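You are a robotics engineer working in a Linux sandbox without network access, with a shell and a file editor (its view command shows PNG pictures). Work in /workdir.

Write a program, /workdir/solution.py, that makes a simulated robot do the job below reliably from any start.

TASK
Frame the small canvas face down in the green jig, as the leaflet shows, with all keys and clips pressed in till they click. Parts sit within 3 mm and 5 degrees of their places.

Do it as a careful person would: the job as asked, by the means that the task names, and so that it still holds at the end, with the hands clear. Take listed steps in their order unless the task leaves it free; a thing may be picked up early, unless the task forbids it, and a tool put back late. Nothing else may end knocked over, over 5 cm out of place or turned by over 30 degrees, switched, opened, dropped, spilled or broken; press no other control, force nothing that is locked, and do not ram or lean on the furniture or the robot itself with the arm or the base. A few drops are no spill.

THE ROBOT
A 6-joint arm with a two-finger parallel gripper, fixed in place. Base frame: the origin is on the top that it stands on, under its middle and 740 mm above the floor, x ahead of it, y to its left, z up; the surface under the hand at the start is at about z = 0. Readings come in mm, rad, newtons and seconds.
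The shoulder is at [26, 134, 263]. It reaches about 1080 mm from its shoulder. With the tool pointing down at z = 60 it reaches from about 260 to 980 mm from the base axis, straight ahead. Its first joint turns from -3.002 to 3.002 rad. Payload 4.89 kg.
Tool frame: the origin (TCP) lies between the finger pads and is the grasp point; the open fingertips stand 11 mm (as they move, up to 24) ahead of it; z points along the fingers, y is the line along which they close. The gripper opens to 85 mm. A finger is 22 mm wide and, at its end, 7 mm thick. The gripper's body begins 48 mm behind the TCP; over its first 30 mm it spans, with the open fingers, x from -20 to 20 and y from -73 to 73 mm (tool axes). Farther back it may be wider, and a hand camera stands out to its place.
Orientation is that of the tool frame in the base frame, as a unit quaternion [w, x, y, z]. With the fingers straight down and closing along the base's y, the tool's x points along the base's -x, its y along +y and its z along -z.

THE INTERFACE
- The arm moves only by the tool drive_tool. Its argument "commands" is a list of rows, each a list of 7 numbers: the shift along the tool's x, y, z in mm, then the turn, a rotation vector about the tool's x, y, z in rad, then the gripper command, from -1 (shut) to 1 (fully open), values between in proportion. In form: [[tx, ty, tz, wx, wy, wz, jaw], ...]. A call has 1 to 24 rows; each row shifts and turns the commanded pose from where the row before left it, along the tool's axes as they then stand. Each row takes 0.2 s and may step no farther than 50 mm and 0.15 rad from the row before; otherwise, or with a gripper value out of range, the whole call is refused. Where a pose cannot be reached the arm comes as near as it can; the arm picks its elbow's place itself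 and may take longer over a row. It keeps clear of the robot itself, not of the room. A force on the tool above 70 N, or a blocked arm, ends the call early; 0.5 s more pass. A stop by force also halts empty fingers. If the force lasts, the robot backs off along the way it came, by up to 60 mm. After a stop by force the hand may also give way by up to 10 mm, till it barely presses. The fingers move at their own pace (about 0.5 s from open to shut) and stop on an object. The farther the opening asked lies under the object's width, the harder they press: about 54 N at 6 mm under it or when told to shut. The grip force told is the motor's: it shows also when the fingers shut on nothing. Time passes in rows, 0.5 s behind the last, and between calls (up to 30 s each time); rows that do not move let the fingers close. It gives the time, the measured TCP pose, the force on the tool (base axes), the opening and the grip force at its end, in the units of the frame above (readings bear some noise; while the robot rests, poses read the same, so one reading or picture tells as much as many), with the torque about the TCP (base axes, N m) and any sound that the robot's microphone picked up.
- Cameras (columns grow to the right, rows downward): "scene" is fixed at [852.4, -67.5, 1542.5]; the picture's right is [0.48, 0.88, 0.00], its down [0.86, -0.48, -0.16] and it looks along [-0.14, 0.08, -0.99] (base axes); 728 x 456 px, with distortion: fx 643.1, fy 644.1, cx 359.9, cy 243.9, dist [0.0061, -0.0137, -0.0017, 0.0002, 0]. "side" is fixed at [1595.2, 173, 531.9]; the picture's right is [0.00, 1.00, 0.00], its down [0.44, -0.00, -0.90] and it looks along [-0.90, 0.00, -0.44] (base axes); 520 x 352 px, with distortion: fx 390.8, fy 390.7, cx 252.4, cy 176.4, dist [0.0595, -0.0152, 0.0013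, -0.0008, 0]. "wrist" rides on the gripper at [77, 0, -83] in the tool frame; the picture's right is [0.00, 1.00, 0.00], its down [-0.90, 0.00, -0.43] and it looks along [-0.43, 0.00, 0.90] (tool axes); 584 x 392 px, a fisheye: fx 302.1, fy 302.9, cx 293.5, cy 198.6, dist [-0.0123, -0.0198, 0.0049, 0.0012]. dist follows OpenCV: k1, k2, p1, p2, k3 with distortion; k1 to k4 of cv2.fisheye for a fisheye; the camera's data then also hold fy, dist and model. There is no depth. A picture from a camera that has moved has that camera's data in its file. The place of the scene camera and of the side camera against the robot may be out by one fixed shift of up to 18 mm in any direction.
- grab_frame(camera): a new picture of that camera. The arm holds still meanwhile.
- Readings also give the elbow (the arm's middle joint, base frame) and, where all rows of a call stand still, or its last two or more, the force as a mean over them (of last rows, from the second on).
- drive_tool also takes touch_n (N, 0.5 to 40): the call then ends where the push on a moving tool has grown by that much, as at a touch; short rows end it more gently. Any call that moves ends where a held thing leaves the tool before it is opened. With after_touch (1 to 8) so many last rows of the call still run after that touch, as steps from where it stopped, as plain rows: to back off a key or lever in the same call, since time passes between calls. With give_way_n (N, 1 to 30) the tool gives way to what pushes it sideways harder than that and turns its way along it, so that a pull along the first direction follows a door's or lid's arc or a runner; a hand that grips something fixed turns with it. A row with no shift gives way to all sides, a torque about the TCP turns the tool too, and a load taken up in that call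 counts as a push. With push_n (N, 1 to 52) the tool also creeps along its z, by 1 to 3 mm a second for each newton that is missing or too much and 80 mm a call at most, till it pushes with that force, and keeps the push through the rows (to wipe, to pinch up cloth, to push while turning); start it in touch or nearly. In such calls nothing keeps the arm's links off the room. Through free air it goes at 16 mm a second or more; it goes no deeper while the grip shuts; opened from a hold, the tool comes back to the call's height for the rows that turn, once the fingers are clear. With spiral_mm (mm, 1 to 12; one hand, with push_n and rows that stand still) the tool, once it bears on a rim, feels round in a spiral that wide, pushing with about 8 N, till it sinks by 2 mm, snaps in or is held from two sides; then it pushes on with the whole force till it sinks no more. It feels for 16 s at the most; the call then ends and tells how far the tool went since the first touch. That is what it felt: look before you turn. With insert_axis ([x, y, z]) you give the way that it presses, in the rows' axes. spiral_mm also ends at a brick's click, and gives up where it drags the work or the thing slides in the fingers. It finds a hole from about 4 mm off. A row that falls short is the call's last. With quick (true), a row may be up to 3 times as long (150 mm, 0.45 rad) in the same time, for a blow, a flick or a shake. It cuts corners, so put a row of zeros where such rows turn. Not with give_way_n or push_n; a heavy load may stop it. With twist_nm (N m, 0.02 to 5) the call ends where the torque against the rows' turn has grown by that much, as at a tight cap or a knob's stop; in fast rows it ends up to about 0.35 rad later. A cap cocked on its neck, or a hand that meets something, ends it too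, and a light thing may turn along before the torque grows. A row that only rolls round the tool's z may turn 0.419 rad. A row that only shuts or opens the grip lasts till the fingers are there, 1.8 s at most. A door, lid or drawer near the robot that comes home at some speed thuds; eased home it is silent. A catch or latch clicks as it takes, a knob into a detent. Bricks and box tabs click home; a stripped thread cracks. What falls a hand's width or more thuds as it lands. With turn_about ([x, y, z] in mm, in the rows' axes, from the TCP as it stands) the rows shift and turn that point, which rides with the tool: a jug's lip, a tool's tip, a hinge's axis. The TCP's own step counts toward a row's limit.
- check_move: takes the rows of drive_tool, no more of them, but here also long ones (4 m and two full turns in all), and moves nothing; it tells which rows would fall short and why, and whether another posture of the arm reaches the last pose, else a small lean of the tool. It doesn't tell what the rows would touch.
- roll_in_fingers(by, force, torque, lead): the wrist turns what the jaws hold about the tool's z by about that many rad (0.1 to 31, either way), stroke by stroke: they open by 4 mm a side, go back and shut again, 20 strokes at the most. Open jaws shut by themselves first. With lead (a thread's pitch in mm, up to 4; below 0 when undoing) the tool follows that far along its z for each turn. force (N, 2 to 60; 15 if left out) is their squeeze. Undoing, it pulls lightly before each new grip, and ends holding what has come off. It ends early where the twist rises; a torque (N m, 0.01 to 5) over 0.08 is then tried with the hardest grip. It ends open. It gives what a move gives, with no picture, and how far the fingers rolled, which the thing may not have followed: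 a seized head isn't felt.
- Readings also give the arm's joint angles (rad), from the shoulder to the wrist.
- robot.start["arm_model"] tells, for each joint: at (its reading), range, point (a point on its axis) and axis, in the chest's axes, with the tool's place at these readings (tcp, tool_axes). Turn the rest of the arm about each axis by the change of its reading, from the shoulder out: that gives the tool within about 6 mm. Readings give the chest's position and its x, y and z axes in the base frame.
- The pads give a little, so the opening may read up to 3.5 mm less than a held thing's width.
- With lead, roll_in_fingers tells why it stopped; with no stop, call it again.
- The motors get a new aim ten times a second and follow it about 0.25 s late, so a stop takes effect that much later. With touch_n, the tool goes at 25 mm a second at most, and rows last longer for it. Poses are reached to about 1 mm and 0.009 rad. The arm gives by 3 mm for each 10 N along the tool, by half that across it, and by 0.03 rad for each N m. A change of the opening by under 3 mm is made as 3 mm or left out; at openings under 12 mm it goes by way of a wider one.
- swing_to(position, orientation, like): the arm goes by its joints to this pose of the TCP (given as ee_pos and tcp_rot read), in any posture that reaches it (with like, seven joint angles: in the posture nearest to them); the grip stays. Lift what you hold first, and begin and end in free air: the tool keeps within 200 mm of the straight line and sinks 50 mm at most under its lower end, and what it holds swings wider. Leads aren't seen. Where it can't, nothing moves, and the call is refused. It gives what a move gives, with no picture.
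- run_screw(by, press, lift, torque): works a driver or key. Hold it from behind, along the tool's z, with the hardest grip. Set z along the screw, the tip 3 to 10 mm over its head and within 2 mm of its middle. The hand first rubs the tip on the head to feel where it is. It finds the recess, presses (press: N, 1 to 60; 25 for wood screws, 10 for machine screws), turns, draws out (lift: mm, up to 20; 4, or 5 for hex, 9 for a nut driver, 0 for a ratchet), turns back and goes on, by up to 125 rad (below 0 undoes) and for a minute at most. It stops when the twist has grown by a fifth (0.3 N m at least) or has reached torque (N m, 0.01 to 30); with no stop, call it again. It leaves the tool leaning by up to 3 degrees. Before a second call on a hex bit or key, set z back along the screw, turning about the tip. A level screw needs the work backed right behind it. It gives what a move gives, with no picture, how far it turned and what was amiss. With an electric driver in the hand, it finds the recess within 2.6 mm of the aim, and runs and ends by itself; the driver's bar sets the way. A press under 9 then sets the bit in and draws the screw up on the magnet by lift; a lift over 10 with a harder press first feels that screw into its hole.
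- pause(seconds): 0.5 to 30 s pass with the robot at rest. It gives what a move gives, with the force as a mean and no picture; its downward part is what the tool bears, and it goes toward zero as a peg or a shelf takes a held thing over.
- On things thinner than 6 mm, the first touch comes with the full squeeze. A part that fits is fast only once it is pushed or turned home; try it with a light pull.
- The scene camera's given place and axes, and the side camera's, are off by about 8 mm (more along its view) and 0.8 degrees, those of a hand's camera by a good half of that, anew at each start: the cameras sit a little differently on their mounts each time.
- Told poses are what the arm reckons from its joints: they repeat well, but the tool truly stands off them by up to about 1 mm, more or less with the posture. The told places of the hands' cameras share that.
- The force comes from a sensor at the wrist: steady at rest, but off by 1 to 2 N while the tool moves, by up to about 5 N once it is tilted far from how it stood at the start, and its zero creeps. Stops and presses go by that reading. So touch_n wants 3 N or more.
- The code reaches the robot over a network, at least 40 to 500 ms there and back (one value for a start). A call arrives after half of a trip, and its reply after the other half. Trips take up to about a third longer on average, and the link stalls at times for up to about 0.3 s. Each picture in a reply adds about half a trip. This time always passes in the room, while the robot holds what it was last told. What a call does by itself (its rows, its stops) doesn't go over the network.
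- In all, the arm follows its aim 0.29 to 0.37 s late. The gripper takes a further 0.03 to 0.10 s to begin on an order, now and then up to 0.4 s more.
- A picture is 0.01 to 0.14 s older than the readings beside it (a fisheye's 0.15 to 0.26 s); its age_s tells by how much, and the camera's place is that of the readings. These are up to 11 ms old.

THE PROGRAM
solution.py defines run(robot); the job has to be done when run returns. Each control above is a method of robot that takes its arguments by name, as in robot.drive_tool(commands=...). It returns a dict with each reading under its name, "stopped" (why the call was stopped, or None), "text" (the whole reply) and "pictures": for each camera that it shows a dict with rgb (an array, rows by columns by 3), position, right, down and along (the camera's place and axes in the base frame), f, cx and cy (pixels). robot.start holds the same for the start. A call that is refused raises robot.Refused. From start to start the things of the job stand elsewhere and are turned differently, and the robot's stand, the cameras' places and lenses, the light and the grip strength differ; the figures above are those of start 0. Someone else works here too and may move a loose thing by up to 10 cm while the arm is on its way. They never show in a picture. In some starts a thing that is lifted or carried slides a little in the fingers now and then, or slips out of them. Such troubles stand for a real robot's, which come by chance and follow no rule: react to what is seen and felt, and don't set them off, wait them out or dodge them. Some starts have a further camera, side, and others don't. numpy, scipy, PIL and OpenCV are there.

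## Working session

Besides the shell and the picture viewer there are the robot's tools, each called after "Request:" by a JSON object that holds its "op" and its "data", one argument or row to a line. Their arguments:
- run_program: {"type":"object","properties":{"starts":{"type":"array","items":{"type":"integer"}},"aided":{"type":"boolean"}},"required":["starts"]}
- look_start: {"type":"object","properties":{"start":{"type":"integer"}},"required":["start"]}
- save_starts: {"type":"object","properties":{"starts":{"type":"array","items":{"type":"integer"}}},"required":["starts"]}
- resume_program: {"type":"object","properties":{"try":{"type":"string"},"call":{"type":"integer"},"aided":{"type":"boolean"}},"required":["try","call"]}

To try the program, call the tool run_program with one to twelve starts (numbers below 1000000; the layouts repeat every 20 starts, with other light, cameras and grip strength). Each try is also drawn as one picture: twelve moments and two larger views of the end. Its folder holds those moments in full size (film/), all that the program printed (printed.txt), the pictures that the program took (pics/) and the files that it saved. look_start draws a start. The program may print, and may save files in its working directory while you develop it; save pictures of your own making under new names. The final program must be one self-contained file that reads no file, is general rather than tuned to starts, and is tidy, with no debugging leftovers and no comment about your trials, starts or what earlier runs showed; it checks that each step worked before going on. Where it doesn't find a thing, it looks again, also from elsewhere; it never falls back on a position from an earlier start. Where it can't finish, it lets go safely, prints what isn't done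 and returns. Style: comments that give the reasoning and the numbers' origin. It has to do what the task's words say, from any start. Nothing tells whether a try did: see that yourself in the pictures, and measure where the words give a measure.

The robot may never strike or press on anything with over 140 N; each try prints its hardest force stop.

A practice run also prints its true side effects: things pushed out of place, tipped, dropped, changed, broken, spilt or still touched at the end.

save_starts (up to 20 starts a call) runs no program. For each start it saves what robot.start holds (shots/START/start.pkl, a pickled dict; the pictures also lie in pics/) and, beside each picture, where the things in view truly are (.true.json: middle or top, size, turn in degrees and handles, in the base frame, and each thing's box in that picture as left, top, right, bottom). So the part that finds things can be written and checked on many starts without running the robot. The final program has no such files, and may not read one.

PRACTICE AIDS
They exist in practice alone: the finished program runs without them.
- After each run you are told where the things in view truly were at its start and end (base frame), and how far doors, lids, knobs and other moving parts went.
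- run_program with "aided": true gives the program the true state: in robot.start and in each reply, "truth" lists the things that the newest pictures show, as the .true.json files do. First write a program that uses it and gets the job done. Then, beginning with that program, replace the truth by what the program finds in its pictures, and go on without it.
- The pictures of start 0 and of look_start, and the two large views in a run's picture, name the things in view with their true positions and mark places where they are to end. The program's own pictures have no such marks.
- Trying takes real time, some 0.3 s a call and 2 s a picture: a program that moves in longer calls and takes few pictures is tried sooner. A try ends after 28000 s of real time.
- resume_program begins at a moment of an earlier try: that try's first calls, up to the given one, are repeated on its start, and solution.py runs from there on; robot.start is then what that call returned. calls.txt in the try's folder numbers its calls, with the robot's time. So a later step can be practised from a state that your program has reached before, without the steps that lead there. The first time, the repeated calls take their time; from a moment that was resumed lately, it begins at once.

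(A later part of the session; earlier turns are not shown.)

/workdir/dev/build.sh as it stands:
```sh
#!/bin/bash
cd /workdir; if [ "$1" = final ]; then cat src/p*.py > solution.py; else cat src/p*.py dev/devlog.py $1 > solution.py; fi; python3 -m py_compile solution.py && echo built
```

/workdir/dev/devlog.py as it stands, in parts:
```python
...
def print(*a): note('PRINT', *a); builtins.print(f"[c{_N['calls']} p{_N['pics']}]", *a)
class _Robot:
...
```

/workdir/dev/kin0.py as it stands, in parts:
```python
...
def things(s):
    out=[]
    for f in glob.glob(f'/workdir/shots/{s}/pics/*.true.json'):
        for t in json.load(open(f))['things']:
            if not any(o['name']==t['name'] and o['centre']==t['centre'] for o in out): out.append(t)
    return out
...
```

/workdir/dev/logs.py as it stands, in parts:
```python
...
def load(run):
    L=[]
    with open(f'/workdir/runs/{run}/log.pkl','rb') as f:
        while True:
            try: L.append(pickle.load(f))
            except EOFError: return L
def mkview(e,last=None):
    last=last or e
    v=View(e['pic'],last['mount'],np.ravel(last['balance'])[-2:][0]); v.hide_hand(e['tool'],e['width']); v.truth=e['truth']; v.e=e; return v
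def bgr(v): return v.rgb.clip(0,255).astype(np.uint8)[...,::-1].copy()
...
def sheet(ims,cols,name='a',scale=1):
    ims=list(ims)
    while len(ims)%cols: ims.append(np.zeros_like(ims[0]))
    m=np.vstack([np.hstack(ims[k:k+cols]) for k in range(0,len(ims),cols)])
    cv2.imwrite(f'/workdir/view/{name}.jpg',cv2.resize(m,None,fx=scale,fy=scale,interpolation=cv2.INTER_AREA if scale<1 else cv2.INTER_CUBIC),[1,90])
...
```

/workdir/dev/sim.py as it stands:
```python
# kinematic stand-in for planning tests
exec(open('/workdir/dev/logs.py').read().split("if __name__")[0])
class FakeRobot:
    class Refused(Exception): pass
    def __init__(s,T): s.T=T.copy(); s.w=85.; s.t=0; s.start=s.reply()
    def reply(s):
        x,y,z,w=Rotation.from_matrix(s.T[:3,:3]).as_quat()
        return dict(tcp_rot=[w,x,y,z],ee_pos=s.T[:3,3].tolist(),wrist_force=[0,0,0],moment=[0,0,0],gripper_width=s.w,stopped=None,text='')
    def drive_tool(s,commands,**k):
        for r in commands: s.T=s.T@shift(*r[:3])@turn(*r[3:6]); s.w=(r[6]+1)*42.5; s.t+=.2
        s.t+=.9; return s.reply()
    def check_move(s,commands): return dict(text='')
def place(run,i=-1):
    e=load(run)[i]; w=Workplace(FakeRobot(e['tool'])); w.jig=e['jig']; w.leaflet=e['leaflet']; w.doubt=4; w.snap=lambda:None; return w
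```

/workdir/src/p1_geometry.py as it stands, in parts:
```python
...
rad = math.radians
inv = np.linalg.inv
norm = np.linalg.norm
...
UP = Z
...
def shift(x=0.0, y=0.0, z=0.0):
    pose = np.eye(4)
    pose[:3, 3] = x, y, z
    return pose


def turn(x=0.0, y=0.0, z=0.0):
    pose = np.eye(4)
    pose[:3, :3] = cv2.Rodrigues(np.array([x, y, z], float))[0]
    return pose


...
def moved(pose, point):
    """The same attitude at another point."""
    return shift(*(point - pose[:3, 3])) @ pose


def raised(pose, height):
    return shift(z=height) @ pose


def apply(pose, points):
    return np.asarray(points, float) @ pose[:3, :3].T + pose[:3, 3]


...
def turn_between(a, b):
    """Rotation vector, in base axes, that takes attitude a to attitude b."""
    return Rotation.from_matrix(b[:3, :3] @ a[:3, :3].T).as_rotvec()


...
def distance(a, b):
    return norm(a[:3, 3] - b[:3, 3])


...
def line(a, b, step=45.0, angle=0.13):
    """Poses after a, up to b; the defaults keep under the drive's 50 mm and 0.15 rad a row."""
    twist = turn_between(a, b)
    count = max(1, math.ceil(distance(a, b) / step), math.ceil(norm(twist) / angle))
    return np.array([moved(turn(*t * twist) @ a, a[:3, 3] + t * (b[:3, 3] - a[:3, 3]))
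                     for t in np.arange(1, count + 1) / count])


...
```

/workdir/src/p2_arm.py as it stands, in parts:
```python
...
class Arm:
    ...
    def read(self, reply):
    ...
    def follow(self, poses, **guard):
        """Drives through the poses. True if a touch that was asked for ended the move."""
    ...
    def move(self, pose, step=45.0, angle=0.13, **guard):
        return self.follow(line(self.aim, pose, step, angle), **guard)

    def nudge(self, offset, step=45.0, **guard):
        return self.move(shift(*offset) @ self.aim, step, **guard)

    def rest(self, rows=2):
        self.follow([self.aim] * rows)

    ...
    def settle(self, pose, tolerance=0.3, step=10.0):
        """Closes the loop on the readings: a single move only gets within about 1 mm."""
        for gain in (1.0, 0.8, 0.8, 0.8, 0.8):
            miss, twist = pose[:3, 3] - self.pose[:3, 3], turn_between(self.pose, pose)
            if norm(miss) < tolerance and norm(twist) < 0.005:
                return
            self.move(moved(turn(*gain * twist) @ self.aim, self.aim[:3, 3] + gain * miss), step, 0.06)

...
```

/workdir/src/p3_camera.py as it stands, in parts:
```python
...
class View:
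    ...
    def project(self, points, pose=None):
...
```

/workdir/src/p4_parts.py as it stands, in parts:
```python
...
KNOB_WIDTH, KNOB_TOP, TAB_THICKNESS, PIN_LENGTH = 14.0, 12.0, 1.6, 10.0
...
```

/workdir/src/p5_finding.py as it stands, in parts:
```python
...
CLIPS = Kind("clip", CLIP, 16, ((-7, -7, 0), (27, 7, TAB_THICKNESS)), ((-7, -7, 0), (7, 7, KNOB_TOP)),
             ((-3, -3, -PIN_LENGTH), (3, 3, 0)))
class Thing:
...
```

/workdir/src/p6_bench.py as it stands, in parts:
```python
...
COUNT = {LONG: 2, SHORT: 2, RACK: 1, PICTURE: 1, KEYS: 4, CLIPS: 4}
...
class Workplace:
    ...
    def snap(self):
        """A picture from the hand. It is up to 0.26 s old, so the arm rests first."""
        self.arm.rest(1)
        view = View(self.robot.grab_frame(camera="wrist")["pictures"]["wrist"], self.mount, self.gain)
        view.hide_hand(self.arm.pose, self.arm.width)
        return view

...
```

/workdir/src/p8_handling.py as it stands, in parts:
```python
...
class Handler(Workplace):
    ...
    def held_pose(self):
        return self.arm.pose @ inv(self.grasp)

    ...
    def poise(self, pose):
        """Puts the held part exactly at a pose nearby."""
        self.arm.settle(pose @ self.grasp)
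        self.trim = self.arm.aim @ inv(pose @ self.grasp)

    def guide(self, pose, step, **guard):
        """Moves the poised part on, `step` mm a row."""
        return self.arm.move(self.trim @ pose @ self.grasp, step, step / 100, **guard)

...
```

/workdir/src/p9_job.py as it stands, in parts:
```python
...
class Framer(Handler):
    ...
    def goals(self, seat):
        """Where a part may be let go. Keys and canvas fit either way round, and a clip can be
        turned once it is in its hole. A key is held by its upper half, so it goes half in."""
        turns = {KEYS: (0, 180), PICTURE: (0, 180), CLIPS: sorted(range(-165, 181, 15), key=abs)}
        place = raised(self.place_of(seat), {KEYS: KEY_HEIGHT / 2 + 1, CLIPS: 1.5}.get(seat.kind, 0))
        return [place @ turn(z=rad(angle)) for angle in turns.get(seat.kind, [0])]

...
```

Request:
{"op": "run_program", "data": {
  "starts": [0,7,12],
  "aided": true
}}

```text
start 0: the program ran to its end; ended at 1360 s after 984 calls; force stops 0; side effects: none; picture: runs/019_start0/film.png
truly, at the start (base frame, mm): long frame moulding middle [391.0, -26.0, 12.0], turned 136.0 degrees; short frame moulding middle [298.0, -134.0, 12.0], turned 134.0 degrees; long frame moulding middle [387.0, -135.0, 12.0], turned -46.0 degrees; short frame moulding middle [267.0, -258.0, 12.0], turned -25.0 degrees; small canvas middle [940.0, 392.0, 9.0], turned -121.0 degrees; dovetail key middle [782.0, 244.0, 8.0], turned -44.0 degrees; canvas clip middle [482.0, 278.0, 7.0], turned -42.0 degrees; dovetail key middle [807.0, 645.0, 8.0], turned 75.0 degrees; canvas clip middle [686.0, 357.0, 7.0], turned -128.0 degrees; dovetail key middle [816.0, 212.0, 8.0], turned 86.0 degrees; canvas clip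 middle [594.0, 388.0, 7.0], turned 110.0 degrees; dovetail key middle [610.0, 496.0, 8.0], turned 46.0 degrees; canvas clip middle [561.0, 464.0, 7.0], turned -150.0 degrees; leaflet middle [310.0, 310.0, 133.0], turned 48.0 degrees; clip holder middle [728.0, 488.0, 8.0], turned 45.0 degrees
truly, at the end (base frame, mm): long frame moulding middle [524.0, 184.0, 24.0], turned -135.0 degrees; short frame moulding middle [502.0, 15.0, 24.0], turned -45.0 degrees; long frame moulding middle [672.0, 35.0, 24.0], turned 45.0 degrees; short frame moulding middle [693.0, 205.0, 24.0], turned 135.0 degrees; small canvas middle [597.0, 110.0, 27.0], turned -135.0 degrees; dovetail key middle [619.0, 284.0, 28.0], turned -46.0 degrees; canvas clip middle [687.0, 199.0, 37.0], turned 137.0 degrees; dovetail key middle [424.0, 89.0, 28.0], turned 45.0 degrees; canvas clip middle [530.0, 178.0, 37.0], turned -136.0 degrees; dovetail key middle [772.0, 130.0, 28.0], turned 45.0 degrees; canvas clip middle [509.0, 20.0, 37.0], turned -47.0 degrees; dovetail key middle [576.0, -64.0, 28.0], turned -46.0 degrees; canvas clip middle [666.0, 41.0, 37.0], turned 45.0 degrees; leaflet middle [308.0, 312.0, 133.0], turned 48.0 degrees
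[c258 p37] trying again: a clip was not where it had been
[c863 p93] trying again: the arm fell short
[c984 p103] the canvas is framed
[c984 p103] robot 1360 s, real 1295 s, cpu 115 s

start 7: the program ran to its end; ended at 1290 s after 1015 calls; force stops 0; side effects: none; picture: runs/019_start7/film.png
truly, at the start (base frame, mm): long frame moulding middle [356.0, 168.0, 12.0], turned -173.0 degrees; short frame moulding middle [339.0, -2.0, 12.0], turned 179.0 degrees; long frame moulding middle [378.0, 75.0, 12.0], turned -5.0 degrees; short frame moulding middle [379.0, -104.0, 12.0], turned -16.0 degrees; small canvas middle [400.0, 809.0, 9.0], turned 91.0 degrees; dovetail key middle [477.0, 635.0, 8.0], turned -69.0 degrees; canvas clip middle [149.0, 414.0, 7.0], turned -80.0 degrees; dovetail key middle [279.0, 799.0, 8.0], turned 97.0 degrees; canvas clip middle [53.0, 695.0, 7.0], turned -40.0 degrees; dovetail key middle [153.0, 566.0, 8.0], turned -16.0 degrees; canvas clip middle [173.0, 744.0, 17.0], turned 74.0 degrees; dovetail key middle [209.0, 833.0, 8.0], turned -75.0 degrees; canvas clip middle [292.0, 618.0, 7.0], turned -93.0 degrees
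truly, at the end (base frame, mm): long frame moulding middle [241.0, 400.0, 24.0], turned -90.0 degrees; short frame moulding middle [345.0, 265.0, 24.0], turned 0.0 degrees; long frame moulding middle [450.0, 400.0, 24.0], turned 90.0 degrees; short frame moulding middle [346.0, 535.0, 24.0], turned -180.0 degrees; small canvas middle [345.0, 399.0, 27.0], turned 90.0 degrees; dovetail key middle [453.0, 262.0, 28.0], turned -180.0 degrees; canvas clip middle [249.0, 400.0, 37.0], turned -90.0 degrees; dovetail key middle [453.0, 538.0, 28.0], turned 91.0 degrees; canvas clip middle [346.0, 526.0, 37.0], turned -180.0 degrees; dovetail key middle [238.0, 538.0, 28.0], turned 0.0 degrees; canvas clip middle [173.0, 744.0, 17.0], turned 74.0 degrees; dovetail key middle [237.0, 262.0, 28.0], turned -90.0 degrees; canvas clip middle [441.0, 400.0, 37.0], turned 90.0 degrees; leaflet middle [-12.0, 402.0, 133.0], turned 90.0 degrees
[c134 p23] trying again: stopped in row 5: the held thing left the tool; the commanded pose is now the measured one
[c659 p72] trying again: the arm fell short
[c680 p75] trying again: what seemed to be a clip does not look like one
[c835 p89] trying again: a clip was not where it had been
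[c851 p93] trying again: a clip was not where it had been
[c867 p97] trying again: a clip was not where it had been
[c883 p101] trying again: a clip was not where it had been
[c899 p105] trying again: a clip was not where it had been
[c915 p109] trying again: a clip was not where it had been
[c931 p113] trying again: a clip was not where it had been
[c947 p117] trying again: a clip was not where it had been
[c963 p121] trying again: a clip was not where it had been
[c979 p125] trying again: a clip was not where it had been
[c995 p129] trying again: a clip was not where it had been
[c1011 p133] trying again: a clip was not where it had been
[c1011 p133] giving up: a clip was not where it had been
[c1015 p134] not done: clip
[c1015 p134] robot 1290 s, real 1284 s, cpu 159 s

start 12: the program ran to its end; ended at 1519 s after 1180 calls; force stops 3, the hardest at 70 N; side effects: none; picture: runs/019_start12/film.png
truly, at the start (base frame, mm): long frame moulding middle [350.0, 160.0, 12.0], turned 179.0 degrees; short frame moulding middle [391.0, 12.0, 12.0], turned -179.0 degrees; long frame moulding middle [321.0, 94.0, 12.0], turned 2.0 degrees; short frame moulding middle [418.0, -68.0, 12.0], turned -1.0 degrees; small canvas middle [426.0, 749.0, 9.0], turned 90.0 degrees; dovetail key middle [275.0, 779.0, 8.0], turned -113.0 degrees; canvas clip middle [127.0, 443.0, 7.0], turned 154.0 degrees; dovetail key middle [267.0, 670.0, 8.0], turned -61.0 degrees; canvas clip middle [58.0, 892.0, 7.0], turned 76.0 degrees; dovetail key middle [93.0, 716.0, 8.0], turned 96.0 degrees; canvas clip middle [267.0, 586.0, 9.0], turned 70.0 degrees; dovetail key middle [121.0, 561.0, 8.0], turned -150.0 degrees; canvas clip middle [27.0, 685.0, 7.0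], turned 128.0 degrees; leaflet middle [-14.0, 410.0, 133.0], turned 91.0 degrees; clip holder middle [170.0, 760.0, 8.0], turned 90.0 degrees
truly, at the end (base frame, mm): long frame moulding middle [241.0, 400.0, 24.0], turned -90.0 degrees; short frame moulding middle [345.0, 535.0, 24.0], turned 180.0 degrees; long frame moulding middle [450.0, 401.0, 24.0], turned 90.0 degrees; short frame moulding middle [346.0, 266.0, 24.0], turned 0.0 degrees; small canvas middle [346.0, 400.0, 27.0], turned 90.0 degrees; dovetail key middle [237.0, 262.0, 28.0], turned -90.0 degrees; canvas clip middle [249.0, 400.0, 37.0], turned -88.0 degrees; dovetail key middle [454.0, 539.0, 28.0], turned -89.0 degrees; canvas clip middle [442.0, 401.0, 37.0], turned 89.0 degrees; dovetail key middle [454.0, 262.0, 28.0], turned 0.0 degrees; canvas clip middle [289.0, 276.0, 44.0], turned 143.0 degrees; dovetail key middle [237.0, 538.0, 28.0], turned -180.0 degrees; canvas clip middle [345.0, 526.0, 37.0], turned -180.0 degrees; leaflet middle [-15.0, 409.0, 133.0], turned 91.0 degrees
[c127 p26] trying again: a clip was not where it had been
[c172 p32] trying again: a clip was not where it had been
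[c194 p34] trying again: stopped in row 8: the held thing left the tool; the commanded pose is now the measured one
[c218 p37] trying again: stopped in row 8: the held thing left the tool; the commanded pose is now the measured one
[c274 p44] trying again: a clip was not where it had been
[c282 p46] trying again: a clip was not where it had been
[c571 p75] trying again: a clip did not go into its place
[c968 p109] trying again: a clip has slipped in the fingers
[c993 p112] trying again: the jaws did not close on a clip as they should
[c1013 p115] trying again: the jaws did not close on a clip as they should
[c1038 p121] trying again: a clip was not where it had been
[c1062 p127] trying again: a clip was not where it had been
[c1094 p135] trying again: a clip was not where it had been
[c1102 p137] trying again: a clip was not where it had been
[c1111 p139] trying again: a clip was not where it had been
[c1119 p141] trying again: a clip was not where it had been
[c1127 p143] trying again: a clip was not where it had been
[c1149 p145] trying again: the jaws did not close on a clip as they should
[c1158 p147] trying again: a clip was not where it had been
[c1158 p147] giving up: a clip was not where it had been
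[c1180 p150] not done: clip
[c1180 p150] robot 1519 s, real 1517 s, cpu 178 s
```

```bash
cd /workdir; grep -v "> check" runs/019_start12/trace.txt | cut -c1-170 | awk '$1>=100 && $1<=300' | head -150
```

```text
 101    130 p22     =  [-235.9   -4.9    0. ]/88.8 F [-1.   -0.1   0.75] M [ 0.02 -0.2  -0.02] w 34.0
 101    130 p22   lay_moulding [  0. 108.  12.]/180.0
 105    136 p23     fit bring 0.70 [ 1.  -0.1  0.1  0.  -0.2  0. ]
 105    136 p23     held: truth - est [ 0.4  1.1 -0.5] yaw -90.0 -90.1 tilt 4
 112    146 p23    = True [ -0.7 108.6  12.7]/180.0 F [ 0.4  0.1 -2.3] M [-0.01 -0.09 -0.03] w 34.0
 119    153 p24    fit check_frame 0.92 [ 0.5 -0.4  0.   0.   0.   0. ]
 119    153 p24  fill <seat long moulding [   0. -108.]>
 119    153 p24   set_aside <clip [165. -93.  21.] m0.78 f0>
 123    160 p25    search_near 
 127    164 p26  PRINT trying again: a clip was not where it had been
 127    164 p26  recover a clip
 127    164 p26  fill <seat long moulding [   0. -108.]>
 131    172 p27   take <long moulding [-306.   24.   12.] m0.90 f0> <g o46 w0.94>
 136    180 p28     fit take 0.69 [-0.3  0.1  0.   0.   0.  -0. ]
 136    180 p28    close_on <long moulding [-306.   24.   12.] m0.90 f0> <g o46 w0.94>
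 143    189 p28     =  [-309.1   24.3    0. ]/-88.3 F [-0.91  0.47  1.37] M [ 0.03 -0.11  0.03] w 34.0
 143    189 p28   lay_moulding [   0. -108.   12.]/0.0
 147    195 p29     fit bring 0.59 [-1.8  0.   0.8 -0.   1.7  0. ]
 147    195 p29     held: truth - est [0.3 0.4 0.2] yaw 90.0 89.7 tilt 3
 157    208 p29    = True [  -0.1 -108.3   12.3]/-0.1 F [-3.5  1.8 -1.7] M [-0.05 -0.08 -0.2 ] w 34.0
 164    214 p30    fit check_frame 0.92 [ 0.6 -0.4  0.   0.   0.   0. ]
 164    214 p30    fit check_frame 0.92 [-1.  -0.2  0.   0.   0.  -0.1]
 164    214 p30  fill <seat short moulding [138.  -0.]>
 164    214 p30   set_aside <clip [157. -90.  34.] m0.82 f0>
 168    220 p31    search_near 
 172    224 p32  PRINT trying again: a clip was not where it had been
 172    224 p32  recover a clip
 172    224 p32  fill <seat short moulding [138.  -0.]>
 176    231 p33   take <short moulding [-388.  -45.   12.] m0.87 f0> <g o46 w1.22>
 181    240 p34     fit take 0.79 [-0.  -0.7  0.   0.   0.   0.1]
 181    240 p34    close_on <short moulding [-387.  -45.   12.] m0.87 f0> <g o46 w1.22>
 192    251 p34     =  [-383.9  -45.1    0. ]/91.1 F [-1.1   0.42  0.64] M [ 0.1  -0.17  0.01] w 34.0
 192    251 p34   lay_moulding [138.   0.  12.]/90.0
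 194    253 p34      >  stopped in row 8: the held thing left the tool; the commanded pose is now t [437.5  85.9  78.4] [-1.3 -0.1  0.2]
 194    253 p34  PRINT trying again: stopped in row 8: the held thing left the tool; the commanded pose is now the measured one
 194    253 p34  recover stoppe
 195    255 p34   search_near 
 200    259 p35  fill <seat short moulding [138.  -0.]>
 204    265 p36   take <short moulding [-366.  -57.   12.] m0.87 f0> <g o46 w1.22>
 209    272 p37     fit take 0.79 [-0.1 -0.7  0.   0.   0.   0. ]
 209    272 p37    close_on <short moulding [-365.  -57.   12.] m0.87 f0> <g o46 w1.22>
 216    280 p37     =  [-361.8  -56.9    0. ]/89.6 F [-0.91  0.03  0.47] M [ 0.12 -0.3   0.01] w 34.0
 216    280 p37   lay_moulding [138.   0.  12.]/90.0
 218    282 p37      >  stopped in row 8: the held thing left the tool; the commanded pose is now t [445.5 117.3  78.6] [-0.9 -0.5  0.2]
 218    282 p37  PRINT trying again: stopped in row 8: the held thing left the tool; the commanded pose is now the measured one
 218    282 p37  recover stoppe
 219    284 p37   search_near 
 224    288 p38  fill <seat short moulding [138.  -0.]>
 228    294 p39   take <short moulding [-345.  -71.   12.] m0.87 f0> <g o46 w1.22>
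 233    301 p40     fit take 0.79 [ 0.1 -0.4  0.   0.   0.   0. ]
 233    301 p40    close_on <short moulding [-344.  -71.   12.] m0.87 f0> <g o46 w1.22>
 245    314 p40     =  [-340.9  -70.4    0. ]/92.9 F [-0.77 -0.25  0.59] M [-0.02 -0.12 -0.02] w 34.0
 245    314 p40   lay_moulding [138.   0.  12.]/90.0
 250    321 p41     fit bring 0.88 [-0.5  0.2  0.  -0.1 -0.5 -0. ]
 250    321 p41     held: truth - est [-0.3  0.3  0.1] yaw 180.0 180.0 tilt 0
 259    332 p41    = True [137.7   0.5  12.1]/89.7 F [-0.9 -0.8  0.9] M [-0.05  0.01  0.07] w 34.0
 266    338 p42    fit check_frame 0.81 [ 0.9 -0.5  0.   0.   0.   0. ]
 266    338 p42    fit check_frame 1.00 [-0.6 -0.1  0.   0.   0.  -0.1]
 266    338 p42    fit check_frame 0.78 [ 1.   0.7  0.   0.   0.  -0.2]
 266    338 p42  fill <seat short moulding [-138.   -0.]>
 266    338 p42   set_aside <clip [-161.  -89.   31.] m0.87 f0>
 270    345 p43    search_near 
 274    348 p44  PRINT trying again: a clip was not where it had been
 274    348 p44  recover a clip
 274    348 p44  fill <seat short moulding [-138.   -0.]>
 274    348 p44   set_aside <clip [-165.   75.   33.] m0.78 f0>
 278    353 p45    search_near 
 282    358 p46  PRINT trying again: a clip was not where it had been
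 282    358 p46  recover a clip
 282    358 p46  fill <seat short moulding [-138.   -0.]>
 286    365 p47   take <short moulding [-468.  -72.   12.] m0.93 f0> <g o46 w1.22>
 291    372 p48     fit take 0.78 [ 0.1  0.4  0.   0.   0.  -0.1]
 291    372 p48    close_on <short moulding [-468.  -72.   12.] m0.93 f0> <g o46 w1.22>
```

```bash
cd /workdir; grep -c "> check" runs/019_start*/trace.txt; grep -v "> check" runs/019_start7/trace.txt | cut -c1-170 | awk '($1>=640 && $1<=690) || ($1>=815 && $1<=870)'; grep -v "> check" runs/019_start0/trace.txt | cut -c1-170 | awk '($1>=240 && $1<=262) || ($1>=845 && $1<=870)'
```

```text
runs/019_start0/trace.txt:0
runs/019_start12/trace.txt:0
runs/019_start7/trace.txt:0
 647    832 p71     =  [302.1 284.5   7. ]/125.7 F [ 0.22 -0.42  0.32] M [ 0.11  0.05 -0.02] w 14.0
 651    838 p72    held: truth - est [ 0.3 -0.9  0.1] yaw 79.0 164.9 tilt 1
 651    838 p72   sink [  -0.4 -106.2   37.5]/74.9 15.0 0.5  
 657    845 p72      >  stopped in row 8: the force on the tool changed by as much as was asked; th [456.7 418.9  64.8] [0.7 1.3 3.3]
 658    862 p72    = False [  -2.2 -101.1   44.7]/70.8 F [1.32 1.11 8.68] M [ 0.16 -0.11 -0.07] w 14.0
 659    864 p72  PRINT trying again: the arm fell short
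 659    864 p72  recover the ar
 660    865 p72   set_down [ 237.7 -109.8    7. ]/70.8
 664    871 p73     held: truth - est [ 0.1 -1.5 -0.6] yaw 146.0 161.1 tilt 88
 670    877 p73      >  stopped in row 6: the force on the tool changed by as much as was asked; th [448.6 619.7  30.5] [ 0.1 -0.5  0.7]
 672    880 p73  fill <seat clip [   0. -106.]>
 680    890 p75    fit fit_freely 0.60 [  3.7  -1.2  -9.6  -3.1 -31.9   2.9]
 680    890 p75    fit fit_freely 0.64 [ 0.6  0.4  0.  -2.5  2.8 -1. ]
 680    890 p75    fit fit_freely 0.65 [ -1.2   0.    1.8   4.1 -19.6   0.3]
 680    890 p75    fit fit_freely 0.71 [ 0.   0.7 -0.4  3.  -6.1 -1.4]
 680    890 p75    fit fit_freely 0.63 [-0.4 -0.1  2.7  6.1  6.3 -0. ]
 680    890 p75    fit fit_freely 0.62 [  2.2  -1.6  -6.3  -4.  -18.9   3.7]
 680    890 p75    fit fit_freely 0.53 [-4.   1.3 -0.2  6.8 11.9 -3.1]
 680    890 p75  PRINT trying again: what seemed to be a clip does not look like one
 680    890 p75  recover what s
 680    890 p75  fill <seat clip [   0. -106.]>
 684    898 p76   take <clip [218.  53.   7.] m0.95 f0> <g o26 w0.65>
 688    904 p77     fit take 0.98 [-0.   0.   0.1  0.   0.2 -0. ]
 688    904 p77     fit take 0.96 [ 0.   0.  -0.1  0.  -0.1  0. ]
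 688    904 p77    close_on <clip [218.  53.   7.] m0.95 f0> <g o26 w0.65>
 817   1069 p85      > snap  [345.6 536.3  71.3] [-6.5 -7.6 34. ]
 818   1071 p85    = True -0.700  F [ 0.1  0.6 -0.1] M [-0.08  0.02 -0.03] w 0.0
 818   1071 p85  fill <seat clip [-136.   -0.]>
 831   1086 p88   search_near 
 835   1089 p89  PRINT trying again: a clip was not where it had been
 835   1089 p89  recover a clip
 835   1089 p89  fill <seat clip [-136.   -0.]>
 847   1105 p92   search_near 
 851   1108 p93  PRINT trying again: a clip was not where it had been
 851   1108 p93  recover a clip
 851   1108 p93  fill <seat clip [-136.   -0.]>
 863   1122 p96   search_near 
 867   1125 p97  PRINT trying again: a clip was not where it had been
 867   1125 p97  recover a clip
 867   1125 p97  fill <seat clip [-136.   -0.]>
 243    366 p34    = True [138.1  -0.1  12.4]/89.9 F [0.4 0.2 0.1] M [-0.13 -0.08  0.  ] w 34.1
 250    373 p35    fit check_frame 0.97 [ 0.5 -0.8  0.   0.   0.   0.1]
 250    373 p35    fit check_frame 0.82 [-0.5 -0.3  0.   0.   0.  -0.1]
 250    373 p35    fit check_frame 0.78 [-0.1 -0.1  0.   0.   0.  -0.2]
 250    373 p35  fill <seat short moulding [-138.   -0.]>
 250    373 p35   set_aside <clip [-161.   91.   31.] m0.91 f0>
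 254    379 p36    search_near 
 258    383 p37  PRINT trying again: a clip was not where it had been
 258    383 p37  recover a clip
 258    383 p37  fill <seat short moulding [-138.   -0.]>
 262    390 p38   take <short moulding [-385.   40.   12.] m0.87 f0> <g o46 w0.94>
 850   1173 p92     =  [231.2 106.1   7. ]/-39.1 F [1.42 1.17 0.13] M [-0.08  0.21 -0.09] w 13.9
 855   1181 p93    held: truth - est [ 0.1 -0.  -0.3] yaw -45.0 45.2 tilt 0
 855   1181 p93   sink [-135.9   -0.1   37.5]/0.0 15.0 0.5  
 861   1187 p93      >  stopped in row 6: the force on the tool changed by as much as was asked; th [515.5  -0.9  66. ] [-3.8  0.8  0.7]
 862   1206 p93    = False [-131.2    0.8   46.2]/4.2 F [-2.41  2.9   7.66] M [-0.52 -0.59 -0.18] w 13.9
 863   1207 p93  PRINT trying again: the arm fell short
 863   1207 p93  recover the ar
 864   1209 p93   set_down [-249.9   -1.7    7. ]/4.1
 868   1214 p94     held: truth - est [-1.   0.1  0.2] yaw 14.0 48.9 tilt 89
```

```bash
cd /workdir; for r in runs/017_* runs/019_*; do echo $r; grep -v "> check" $r/trace.txt | grep -B1 -A4 "sink.* 15.0" | grep -E "held|sink|stopped|= " | cut -c1-190 | sed 's/the force on the tool changed by as much as was asked; th//'; done; sed -n '858,864p' runs/019_start0/calls.txt | cut -c1-400
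```

```text
runs/017_start10
runs/017_start19
runs/019_start0
 619    880 p75    held: truth - est [-0.3 -0.8 -1.1] yaw -75.0 15.2 tilt 1
 619    880 p75   sink [  0.1 106.   37.5]/-30.0 15.0 0.5  
 625    886 p75      >  stopped in row 7:  [527.3 165.4  65.7] [-4.5  1.2  1. ]
 626    905 p75    = True [  0.6 106.1  38. ]/-30.4 F [-4.91  1.42  5.26] M [-0.06 -0.2  -0.72] w 13.9
 688    978 p80    held: truth - est [ 0.9  1.  -1.5] yaw 30.0 120.1 tilt 1
 688    978 p80   sink [   0.2 -106.    37.5]/75.0 15.0 0.5  
 694    985 p80      >  stopped in row 7:  [689.5  45.   66.5] [ 0.9 -1.5  1.6]
 695    988 p80      >  stopped in row 3: it sank and bears again, or is held from two sides; the c [689.5  44.3  60.4] [ 1.7 -0.3  2.8]
 695    988 p80    = True [   0.7 -105.9   38.3]/74.5 F [ 1.04 -1.4   5.42] M [ 0.1   0.06 -0.19] w 13.9
 755   1059 p85    held: truth - est [-0.2  0.2  0.1] yaw 105.0 -165.2 tilt 1
 755   1059 p85   sink [136.1   0.1  37.5]/150.0 15.0 0.5  
 761   1066 p85    = True [136.2   0.1  38.3]/150.3 F [4.  0.5 1.5] M [ 0.23  0.22 -0.69] w 13.9
 855   1181 p93    held: truth - est [ 0.1 -0.  -0.3] yaw -45.0 45.2 tilt 0
 855   1181 p93   sink [-135.9   -0.1   37.5]/0.0 15.0 0.5  
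 861   1187 p93      >  stopped in row 6:  [515.5  -0.9  66. ] [-3.8  0.8  0.7]
 862   1206 p93    = False [-131.2    0.8   46.2]/4.2 F [-2.41  2.9   7.66] M [-0.52 -0.59 -0.18] w 13.9
 893   1246 p97    held: truth - est [-0.2 -0.6 -0.7] yaw -45.0 45.2 tilt 0
 893   1246 p97   sink [-135.9   -0.1   37.5]/0.0 15.0 0.5  
 899   1252 p97      >  stopped in row 6:  [515.9  -1.   66. ] [-3.7  2.2  2.1]
 900   1262 p97      >  stopped in row 3: it sank and bears again, or is held from two sides; the c [516.6   1.3  58.9] [-3.7  0.6  1.7]
 900   1262 p97    = True [-135.2   -0.8   37.8]/4.1 F [-3.12  2.25  6.24] M [-0.12 -0.17 -0.26] w 13.9
runs/019_start12
 551    687 p74    held: truth - est [ 0.2 -0.3 -1.1] yaw -76.0 14.9 tilt 2
 551    687 p74   sink [ -0.6 106.   37.5]/-75.1 15.0 0.5  
 557    694 p74      >  stopped in row 7:  [244.5 378.9  65.6] [4.7 1.  4.4]
 558    710 p74      >  stopped in row 3: the force on the tool passed its limit at 70 N (the readi [241.1 379.9  64.3] [4.2 0.8 4.8]
 558    710 p74    = False [ -0.7 110.2  44.9]/-72.0 F [ 4.57  0.83 10.22] M [-0.69 -0.05  0.57] w 14.0
 563    713 p75    held: truth - est [-0.1 -0.2  0.3] yaw -72.0 15.2 tilt 1
 563    713 p75   sink [ -0.6 106.   37.5]/-75.1 15.0 0.5  
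 569    719 p75      >  stopped in row 7:  [244.3 379.5  65.5] [4.2 1.8 4.2]
 570    729 p75      >  stopped in row 3: the force on the tool passed its limit at 70 N (the readi [241.4 379.4  64.2] [3.7 1.3 4.9]
 570    729 p75    = False [ -1.2 109.6  44.7]/-72.5 F [ 4.42  1.18 10.32] M [-0.57  0.01  0.54] w 14.0
 638    815 p82    held: truth - est [-0.4 -0.6 -0.9] yaw -75.0 15.2 tilt 1
 638    815 p82   sink [ -0.6 106.   37.5]/-75.1 15.0 0.5  
 644    821 p82      >  stopped in row 7:  [243.9 379.7  65.5] [4.7 1.8 4.7]
 645    826 p82      >  stopped in row 3: it sank and bears again, or is held from two sides; the c [244.2 381.   59.3] [4.1 1.5 5.5]
 645    826 p82    = True [ -1.  105.9  37.7]/-74.0 F [4.4  2.22 9.06] M [-0.65  0.04  0.59] w 14.0
 760    980 p93    held: truth - est [ 0.1  0.8 -0.2] yaw 74.0 164.9 tilt 0
 760    980 p93   sink [  -0.7 -106.    37.5]/74.9 15.0 0.5  
 766    987 p93      >  stopped in row 8:  [457.2 418.   65.2] [1.4 2.5 1.2]
 767    993 p93      >  stopped in row 3: it sank and bears again, or is held from two sides; the c [458.  418.6  55.6] [1.6 3.3 2.3]
 767    993 p93    = True [  -0.7 -106.4   35.9]/71.9 F [1.61 2.84 5.07] M [ 0.01  0.02 -0.15] w 14.0
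 847   1092 p99    held: truth - est [0.  0.6 0. ] yaw 149.0 -120.2 tilt 0
 847   1092 p99   sink [135.4  -0.1  37.5]/149.9 15.0 0.5  
 853   1099 p99    = True [135.5  -0.5  38.6]/150.2 F [3.5 0.4 0.6] M [ 0.03  0.22 -0.38] w 14.0
 949   1226 p108   held: truth - est [-0.6 -0.2  0.5] yaw 4.0 90.3 tilt 0
 949   1226 p108  sink [-136.6    0.2   37.5]/-0.1 15.0 0.5  
 955   1233 p108     >  stopped in row 8:  [364.8 263.1  64.5] [2.5 3.2 5.5]
 956   1244 p108     >  stopped in row 3: it sank and bears again, or is held from two sides; the c [365.5 266.4  63.6] [1.1 2.1 5. ]
 956   1244 p108   = False [-134.    -0.8   43.7]/2.5 F [1.88 4.54 9.83] M [-0.07 -0.43  0.4 ] w 13.1
 961   1247 p109   held: truth - est [-0.8 -0.3 -6.7] yaw -1.0 89.8 tilt 1
 961   1247 p109  sink [-136.6    0.2   37.5]/-0.1 15.0 0.5  
 967   1253 p109     >  stopped in row 3:  [364.9 263.   71.8] [3.2 3.2 4. ]
 968   1258 p109     >  stopped in row 3: the held thing left the tool; the commanded pose is now t [364.9 266.5  70.5] [2.9 3.8 3.1]
runs/019_start7
 560    717 p66    held: truth - est [ 0.7 -0.2  0.4] yaw -30.0 59.7 tilt 0
 560    717 p66   sink [ -0.  105.8  37.5]/-30.1 15.0 0.5  
 566    724 p66      >  stopped in row 8:  [256.6 390.1  64.4] [ 1.3 -1.5  2.8]
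 567    742 p66    = True [  0.1 106.9  36.7]/-30.1 F [ 1.38 -1.33  7.06] M [ 0.12 -0.11 -0.07] w 14.0
 651    838 p72    held: truth - est [ 0.3 -0.9  0.1] yaw 79.0 164.9 tilt 1
 651    838 p72   sink [  -0.4 -106.2   37.5]/74.9 15.0 0.5  
 657    845 p72      >  stopped in row 8:  [456.7 418.9  64.8] [0.7 1.3 3.3]
 658    862 p72    = False [  -2.2 -101.1   44.7]/70.8 F [1.32 1.11 8.68] M [ 0.16 -0.11 -0.07] w 14.0
 704    922 p78    held: truth - est [ 0.6  0.3 -0.5] yaw 74.0 165.0 tilt 1
 704    922 p78   sink [  -0.4 -106.2   37.5]/74.9 15.0 0.5  
 710    929 p78      >  stopped in row 8:  [457.3 419.5  65.8] [0.4 1.6 3.2]
 711    941 p78      >  stopped in row 3: it sank and bears again, or is held from two sides; the c [456.2 418.5  55.1] [1.5 2.3 4.9]
 711    941 p78    = True [  -1.3 -104.7   35.7]/71.7 F [1.66 1.61 8.23] M [ 0.28 -0.06  0.07] w 14.0
 775   1015 p83    held: truth - est [ 0.6  0.  -0.5] yaw 150.0 -119.8 tilt 0
 775   1015 p83   sink [135.8  -0.5  37.5]/149.9 15.0 0.5  
 781   1022 p83      >  stopped in row 7:  [328.5 545.9  65.5] [-1.5  2.3  2.2]
 782   1026 p83      >  stopped in row 3: it sank and bears again, or is held from two sides; the c [327.7 545.9  57.4] [-0.8  1.7  3.7]
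 782   1026 p83    = True [135.7   0.2  37.4]/149.6 F [-2.04  1.79  5.91] M [ 0.03  0.22 -0.11] w 14.0
858 1183.8 s drive_tool
859 1184.7 s drive_tool
860 1185.5 s drive_tool
861 1187.4 s drive_tool
862 1205.9 s drive_tool
863 1207.2 s drive_tool
864 1208.7 s drive_tool
```

```bash
cd /workdir; cat > dev/resume.py <<'EOF'

def restore(robot, run, call):
    L = []
    with open(f'/workdir/runs/{run}/log.pkl', 'rb') as fh:
        while True:
            try: L.append(pickle.load(fh))
            except EOFError: break
    e = [x for x in L if x['call'] <= call][-1]
    f = Framer(_Robot(robot)); KIND = {k.name: k for k in COUNT}
    f.jig, f.leaflet, f.mount, f.gain, f.frame, f.leaflet_home, f.doubt = e['jig'], e['leaflet'], e['mount'], e['balance'], e['frame'], e['home'], 4.0
    for name, pose, placed, match in e['things']:
        t = Thing(KIND[name], pose, match, None); t.placed = placed; f.things.append(t)
        if placed:
            seat = min((s for s in f.seats if s.kind is t.kind), key=lambda s: distance(f.jig @ s.pose, pose)); seat.part, seat.done = t, True
    if e['held']:
        f.arm.opening = 0.0; f.grasp = e['held'][1]; f.held_width = f.arm.width; f.release = 26
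        f.held = Thing(KIND[e['held'][0]], np.eye(4), 1, None); f.held.pose = f.source = f.held_pose
    return f
EOF
cat > /tmp/x1.py <<'EOF'
def run(robot):
    f = restore(robot, '019_start12', 551); arm = f.arm
    seat = next(s for s in f.seats if not s.done)
    goal = min(f.goals(seat), key=lambda g: norm(turn_between(g, f.held_pose)))
    a = (goal @ f.grasp)[:3, 2] * [1, 1, 0]; a /= norm(a); b = np.cross(UP, a)
    print('tool z', arm.pose[:3, 2], 'tool x', arm.pose[:3, 0], 'a in jig', a @ f.jig[:3, :3])
    for back, up in ((0, 24), (20, 14), (-20, 14), (30, 20)):
        f.poise(shift(*a * back + up * UP) @ goal); f.snap()
    f.poise(raised(goal, 14))
    for da in (-1.2, -0.8, -0.4, 0, 0.4, 0.8, 1.2):
        row = []
        for db in (-1.2, -0.8, -0.4, 0, 0.4, 0.8, 1.2):
            g = shift(*a * da + b * db) @ goal
            arm.settle(raised(g, 11) @ f.grasp, 0.15); f.trim = arm.aim @ inv(raised(g, 11) @ f.grasp)
            top = arm.aim
            f.guide(raised(g, 5), 1.5, touch_n=3)
            d = f.held_pose[:3, 3] - goal[:3, 3]
            row.append(f"{d @ a:4.1f},{d @ b:4.1f},{d[2]:3.1f}")
            arm.move(top, 5)
        print(' | '.join(row))
EOF
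cat dev/resume.py /tmp/x1.py > /tmp/x.py; dev/build.sh /tmp/x.py; sed -n '549,552p' runs/019_start12/calls.txt
```

```text
built
549 686.2 s drive_tool
550 687.1 s drive_tool
551 687.2 s grab_frame
552 688.1 s drive_tool
```

Request:
{"op": "resume_program", "data": {
  "try": "019_start12",
  "call": 551,
  "aided": true
}}

```text
start 12: the program ran to its end; ended at 1044 s after 374 calls; force stops 1, the hardest at 70 N; side effects: frame clip3 is still touched; picture: runs/020_start12/film.png
truly, at the start (base frame, mm): long frame moulding middle [350.0, 160.0, 12.0], turned 179.0 degrees; short frame moulding middle [391.0, 12.0, 12.0], turned -179.0 degrees; long frame moulding middle [321.0, 94.0, 12.0], turned 2.0 degrees; short frame moulding middle [418.0, -68.0, 12.0], turned -1.0 degrees; small canvas middle [426.0, 749.0, 9.0], turned 90.0 degrees; dovetail key middle [275.0, 779.0, 8.0], turned -113.0 degrees; canvas clip middle [127.0, 443.0, 7.0], turned 154.0 degrees; dovetail key middle [267.0, 670.0, 8.0], turned -61.0 degrees; canvas clip middle [58.0, 892.0, 7.0], turned 76.0 degrees; dovetail key middle [93.0, 716.0, 8.0], turned 96.0 degrees; canvas clip middle [267.0, 586.0, 9.0], turned 70.0 degrees; dovetail key middle [121.0, 561.0, 8.0], turned -150.0 degrees; canvas clip middle [27.0, 685.0, 7.0], turned 128.0 degrees; leaflet middle [-14.0, 410.0, 133.0], turned 91.0 degrees; clip holder middle [170.0, 760.0, 8.0], turned 90.0 degrees
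truly, at the end (base frame, mm): long frame moulding middle [241.0, 399.0, 24.0], turned -90.0 degrees; short frame moulding middle [346.0, 534.0, 24.0], turned -180.0 degrees; long frame moulding middle [450.0, 400.0, 24.0], turned 90.0 degrees; short frame moulding middle [345.0, 265.0, 24.0], turned 0.0 degrees; small canvas middle [345.0, 399.0, 27.0], turned 90.0 degrees; dovetail key middle [237.0, 261.0, 28.0], turned -90.0 degrees; canvas clip middle [127.0, 443.0, 7.0], turned 154.0 degrees; dovetail key middle [454.0, 538.0, 28.0], turned -89.0 degrees; canvas clip middle [58.0, 892.0, 7.0], turned 76.0 degrees; dovetail key middle [453.0, 261.0, 28.0], turned 0.0 degrees; canvas clip middle [267.0, 586.0, 9.0], turned 70.0 degrees; dovetail key middle [238.0, 537.0, 28.0], turned -179.0 degrees; canvas clip middle [247.0, 403.0, 51.0], turned -70.0 degrees; leaflet middle [-14.0, 410.0, 133.0], turned 91.0 degrees; clip holder middle [170.0, 760.0, 8.0], turned 90.0 degrees
[c0 p0] tool z [-0.25  0.93 -0.26] tool x [-0.07  0.25  0.97] a in jig [0.97 0.26 0.  ]
[c80 p4] -2.1,-2.1,9.0 | -1.2,-1.2,8.8 | -1.5,-1.2,8.6 | -1.5,-0.1,8.2 | -1.6, 0.4,8.9 | -2.2, 1.1,8.5 | -2.1, 1.1,8.3
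[c129 p4] -1.4,-1.2,8.5 | -0.9,-1.2,8.7 | -1.5,-0.7,8.3 | -1.5,-0.1,8.7 | -1.6, 1.2,8.6 | -0.8, 1.0,9.0 | -1.2, 0.9,8.0
[c178 p4] -0.6,-1.8,7.6 | -1.5,-1.2,7.6 | -1.3,-0.3,7.9 | -0.3, 0.3,8.6 | -1.6, 0.8,7.8 | -1.2, 0.1,7.9 | -0.7, 1.6,8.5
[c227 p4]  0.2,-1.2,8.6 |  0.2,-0.9,8.0 | -0.3,-0.3,9.4 | -0.5, 0.7,7.8 | -1.2,-0.5,8.0 | -0.5, 1.5,8.5 |  0.6, 0.7,8.7
[c276 p4] -0.8,-1.0,8.2 |  0.5,-1.0,8.4 | -0.4, 0.1,8.5 | -0.4,-0.0,8.5 | -0.3, 0.2,8.3 |  0.5, 0.5,7.7 | -0.2, 0.5,7.9
[c325 p4] -0.2,-1.3,8.1 | -0.1,-0.8,8.1 |  1.4,-0.8,8.3 |  0.2,-0.0,9.5 |  0.2, 0.2,8.2 | -0.2, 1.1,8.2 | -0.2, 1.3,8.3
[c374 p4]  0.9,-1.4,8.1 |  1.5,-0.8,8.5 |  1.5,-0.1,10.0 |  1.6,-0.0,9.7 |  1.5, 0.2,8.6 |  1.1, 0.6,9.1 |  0.8, 1.2,8.4
```

```bash
cd /workdir; grep ">" runs/020_start12/trace.txt | sed 's/the force on the tool changed by as much as was asked; th//' | cut -c1-150 | head -40; python3 - <<'EOF'
exec(open('dev/sim.py').read())
L=load('020_start12')
ims=[]
for e in L:
    v=mkview(e); p=v.project(apply(e['tool'],(0,0,25)))
    ims.append(cv2.resize(cv2.getRectSubPix(bgr(v),(170,170),tuple(map(float,p))),None,fx=2.3,fy=2.3,interpolation=cv2.INTER_CUBIC))
    print([t for t in e['truth'] if t['name']=='canvas clip'][-1:], e['tool'][:3,3])
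sheet(ims,4)
EOF
```

```text
  37    720 p4     >  stopped in row 3:  [246.7 378.   65.7] [4.4 1.7 5.6]
  44    727 p4     >  stopped in row 4:  [245.7 378.6  65.5] [4.9 1.3 4.7]
  51    734 p4     >  stopped in row 4:  [245.6 378.5  65.5] [4.3 1.4 5.1]
  58    740 p4     >  stopped in row 4:  [244.6 378.2  65. ] [4.4 1.4 4.8]
  65    747 p4     >  stopped in row 3:  [244.3 377.9  65.6] [4.4 1.5 6.2]
  72    754 p4     >  stopped in row 5:  [243.7 377.2  65.3] [5.1 1.8 4.7]
  79    761 p4     >  stopped in row 5:  [243.5 377.3  65.1] [ 3.8 -2.2 10.8]
  86    768 p4     >  stopped in row 4:  [245.8 378.5  65.2] [4.  2.2 6.2]
  93    774 p4     >  stopped in row 3:  [245.5 378.9  65.4] [4.6 1.1 5.5]
 100    781 p4     >  stopped in row 4:  [245.3 378.3  65.1] [4.1 1.7 5.5]
 107    788 p4     >  stopped in row 4:  [244.6 378.1  65.5] [4.3 0.9 4.4]
 114    794 p4     >  stopped in row 4:  [243.4 377.8  65.4] [4.3 1.3 5. ]
 121    801 p4     >  stopped in row 4:  [243.4 378.5  65.7] [4.6 2.  3.9]
 128    808 p4     >  stopped in row 4:  [243.6 378.3  64.9] [4.7 2.6 5.7]
 135    814 p4     >  stopped in row 5:  [246.  379.6  64.5] [4.4 1.3 5.2]
 142    821 p4     >  stopped in row 4:  [245.7 378.5  64.5] [4.3 0.8 5.6]
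 149    828 p4     >  stopped in row 5:  [244.7 378.5  64.8] [ 4.6 -0.9  7.8]
 156    835 p4     >  stopped in row 4:  [244.  379.1  65.3] [4.1 2.  4.3]
 163    842 p4     >  stopped in row 4:  [243.8 378.   64.7] [3.7 1.7 4.3]
 170    848 p4     >  stopped in row 4:  [244.4 378.5  64.8] [4.8 2.7 6.6]
 177    855 p4     >  stopped in row 4:  [242.9 378.5  65.3] [4.7 1.8 3.8]
 184    862 p4     >  stopped in row 4:  [245.1 380.   65.3] [5.2 1.5 4.3]
 191    868 p4     >  stopped in row 4:  [244.9 380.   64.9] [4.6 4.5 8.1]
 198    875 p4     >  stopped in row 4:  [244.5 379.2  66. ] [4.7 1.6 4. ]
 205    882 p4     >  stopped in row 4:  [243.4 378.9  64.7] [4.4 1.9 5.1]
 212    889 p4     >  stopped in row 4:  [245.  378.5  64.8] [4.3 0.7 6.3]
 219    896 p4     >  stopped in row 4:  [242.9 378.7  65.3] [4.1 1.4 5.1]
 226    902 p4     >  stopped in row 5:  [243.4 379.9  65.4] [4.4 1.8 4.3]
 233    909 p4     >  stopped in row 4:  [245.5 379.1  65. ] [4.9 2.1 5.3]
 240    916 p4     >  stopped in row 4:  [244.8 380.3  65.2] [4.2 0.7 5.9]
 247    922 p4     >  stopped in row 4:  [244.2 379.2  65.3] [ 5.1 -1.6 12.2]
 254    929 p4     >  stopped in row 4:  [244.3 379.2  65.3] [4.1 1.7 4.9]
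 261    936 p4     >  stopped in row 4:  [244.1 379.3  65.1] [5.2 1.9 3.8]
 268    942 p4     >  stopped in row 4:  [243.5 380.   64.6] [5.3 2.7 6. ]
 275    949 p4     >  stopped in row 4:  [243.8 379.3  64.8] [4.8 3.9 7.2]
 282    956 p4     >  stopped in row 4:  [245.5 379.7  64.9] [4.8 1.2 4.5]
 289    963 p4     >  stopped in row 5:  [245.  379.7  64.9] [4.  2.6 6.3]
 296    970 p4     >  stopped in row 4:  [244.6 381.1  65.1] [ 3.8 -0.4  8.6]
 303    976 p4     >  stopped in row 3:  [244.1 379.6  66.1] [4.7 1.  4.8]
 310    983 p4     >  stopped in row 4:  [244.  379.8  65. ] [5.  0.9 6.8]
[{'name': 'canvas clip', 'centre': [249.0, 401.0, 62.0], 'size': [14.0, 34.0, 22.0], 'yaw': -75.0, 'tilt': 2, 'foot_top_z': [51.0, 73.0]}] [244.3 379.5  81. ]
[{'name': 'canvas clip', 'centre': [244.0, 420.0, 51.0], 'size': [14.0, 34.0, 22.0], 'yaw': -76.0, 'tilt': 2, 'foot_top_z': [40.0, 63.0]}] [239.4 398.4  70.3]
[{'name': 'canvas clip', 'centre': [254.0, 382.0, 51.0], 'size': [14.0, 34.0, 22.0], 'yaw': -75.0, 'tilt': 1, 'foot_top_z': [40.0, 63.0]}] [249.6 360.5  70.5]
[{'name': 'canvas clip', 'centre': [240.0, 430.0, 58.0], 'size': [14.0, 34.0, 22.0], 'yaw': -75.0, 'tilt': 1, 'foot_top_z': [47.0, 69.0]}] [235.7 408.7  76.7]
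```

View /workdir/view/a.jpg

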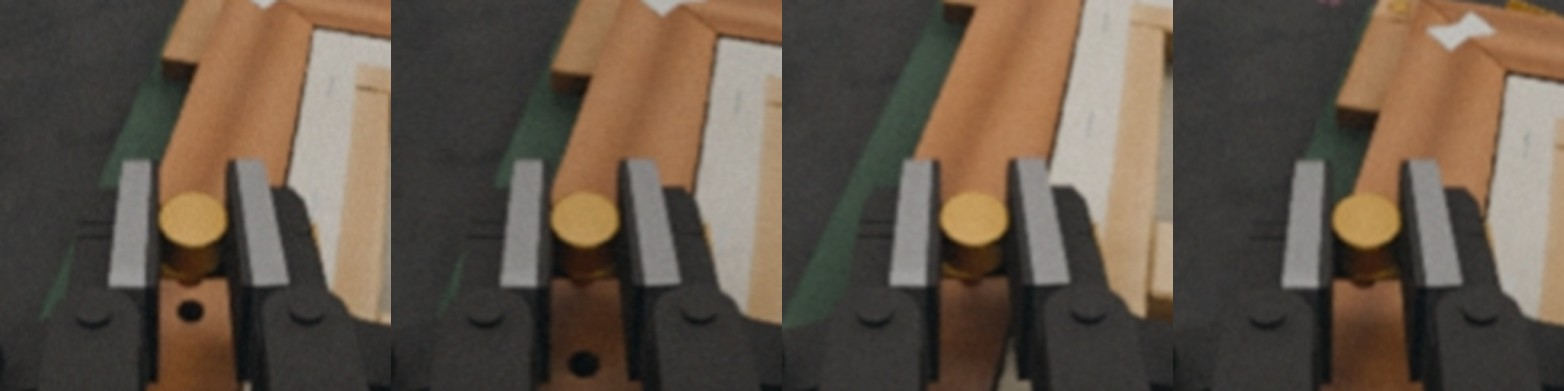

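```bash
cd /workdir; cat > /tmp/x1.py <<'EOF'
def run(robot):
    f = restore(robot, '019_start12', 551); arm = f.arm
    seat = next(s for s in f.seats if not s.done)
    goal = min(f.goals(seat), key=lambda g: norm(turn_between(g, f.held_pose)))
    a = (goal @ f.grasp)[:3, 2] * [1, 1, 0]; a /= norm(a); b = np.cross(UP, a)
    hole = goal[:3, 3] - 1.5 * UP
    for tilt, da, db in [(15, 0, 0), (15, 0, 1), (15, 0, -1), (15, 1, 0.5), (15, -1, -0.5), (15, 0, 1.5), (15, 0, -1.5), (22, 0, 0), (22, 0, 1), (22, 0, -1), (22, 0, 1.5), (22, 0, -1.5)]:
        def at(along, up, t):
            return shift(*hole + (along + da) * a + db * b + up * UP) @ turn(*rad(t) * b) @ moved(goal, np.zeros(3)) @ shift(z=PIN_LENGTH)
        arm.move(at(-2, 5, tilt) @ f.grasp, 10, 0.1); f.poise(at(-2, 4, tilt)); arm.rest(3); F0 = arm.force
        out = []
        def tell():
            d = apply(f.held_pose, -PIN_LENGTH * UP) - hole; F = arm.force - F0
            out.append(f"{d @ a:4.1f},{d @ b:4.1f},{d[2]:4.1f} F{F @ a:3.0f}{F @ b:3.0f}{F[2]:3.0f}{'*' if arm.stopped else ''}")
        f.guide(at(-2, -0.5, tilt), 1.5); tell()
        for p in ((2, -1.5, tilt), (2, -2.5, tilt / 2), (1, -3.5, 0), (0, -7, 0)):
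            t = arm.follow(line(arm.aim, f.trim @ at(*p) @ f.grasp, 1.0, 0.03), touch_n=14); tell()
            if t and apply(f.held_pose, -PIN_LENGTH * UP)[2] - hole[2] > -0.7: break
        print(tilt, da, db, ' | '.join(out), 'w', arm.width)
        arm.nudge(13 * UP, 4); f.snap(); print('   ', [(t['centre'], t['yaw'], t['tilt']) for t in f.truth if t['name'] == 'canvas clip' and t['centre'][2] > 30], apply(f.held_pose, CLIPS.middle).round(1))
EOF
cat dev/resume.py /tmp/x1.py > /tmp/x.py; dev/build.sh /tmp/x.py
```

```text
built
```

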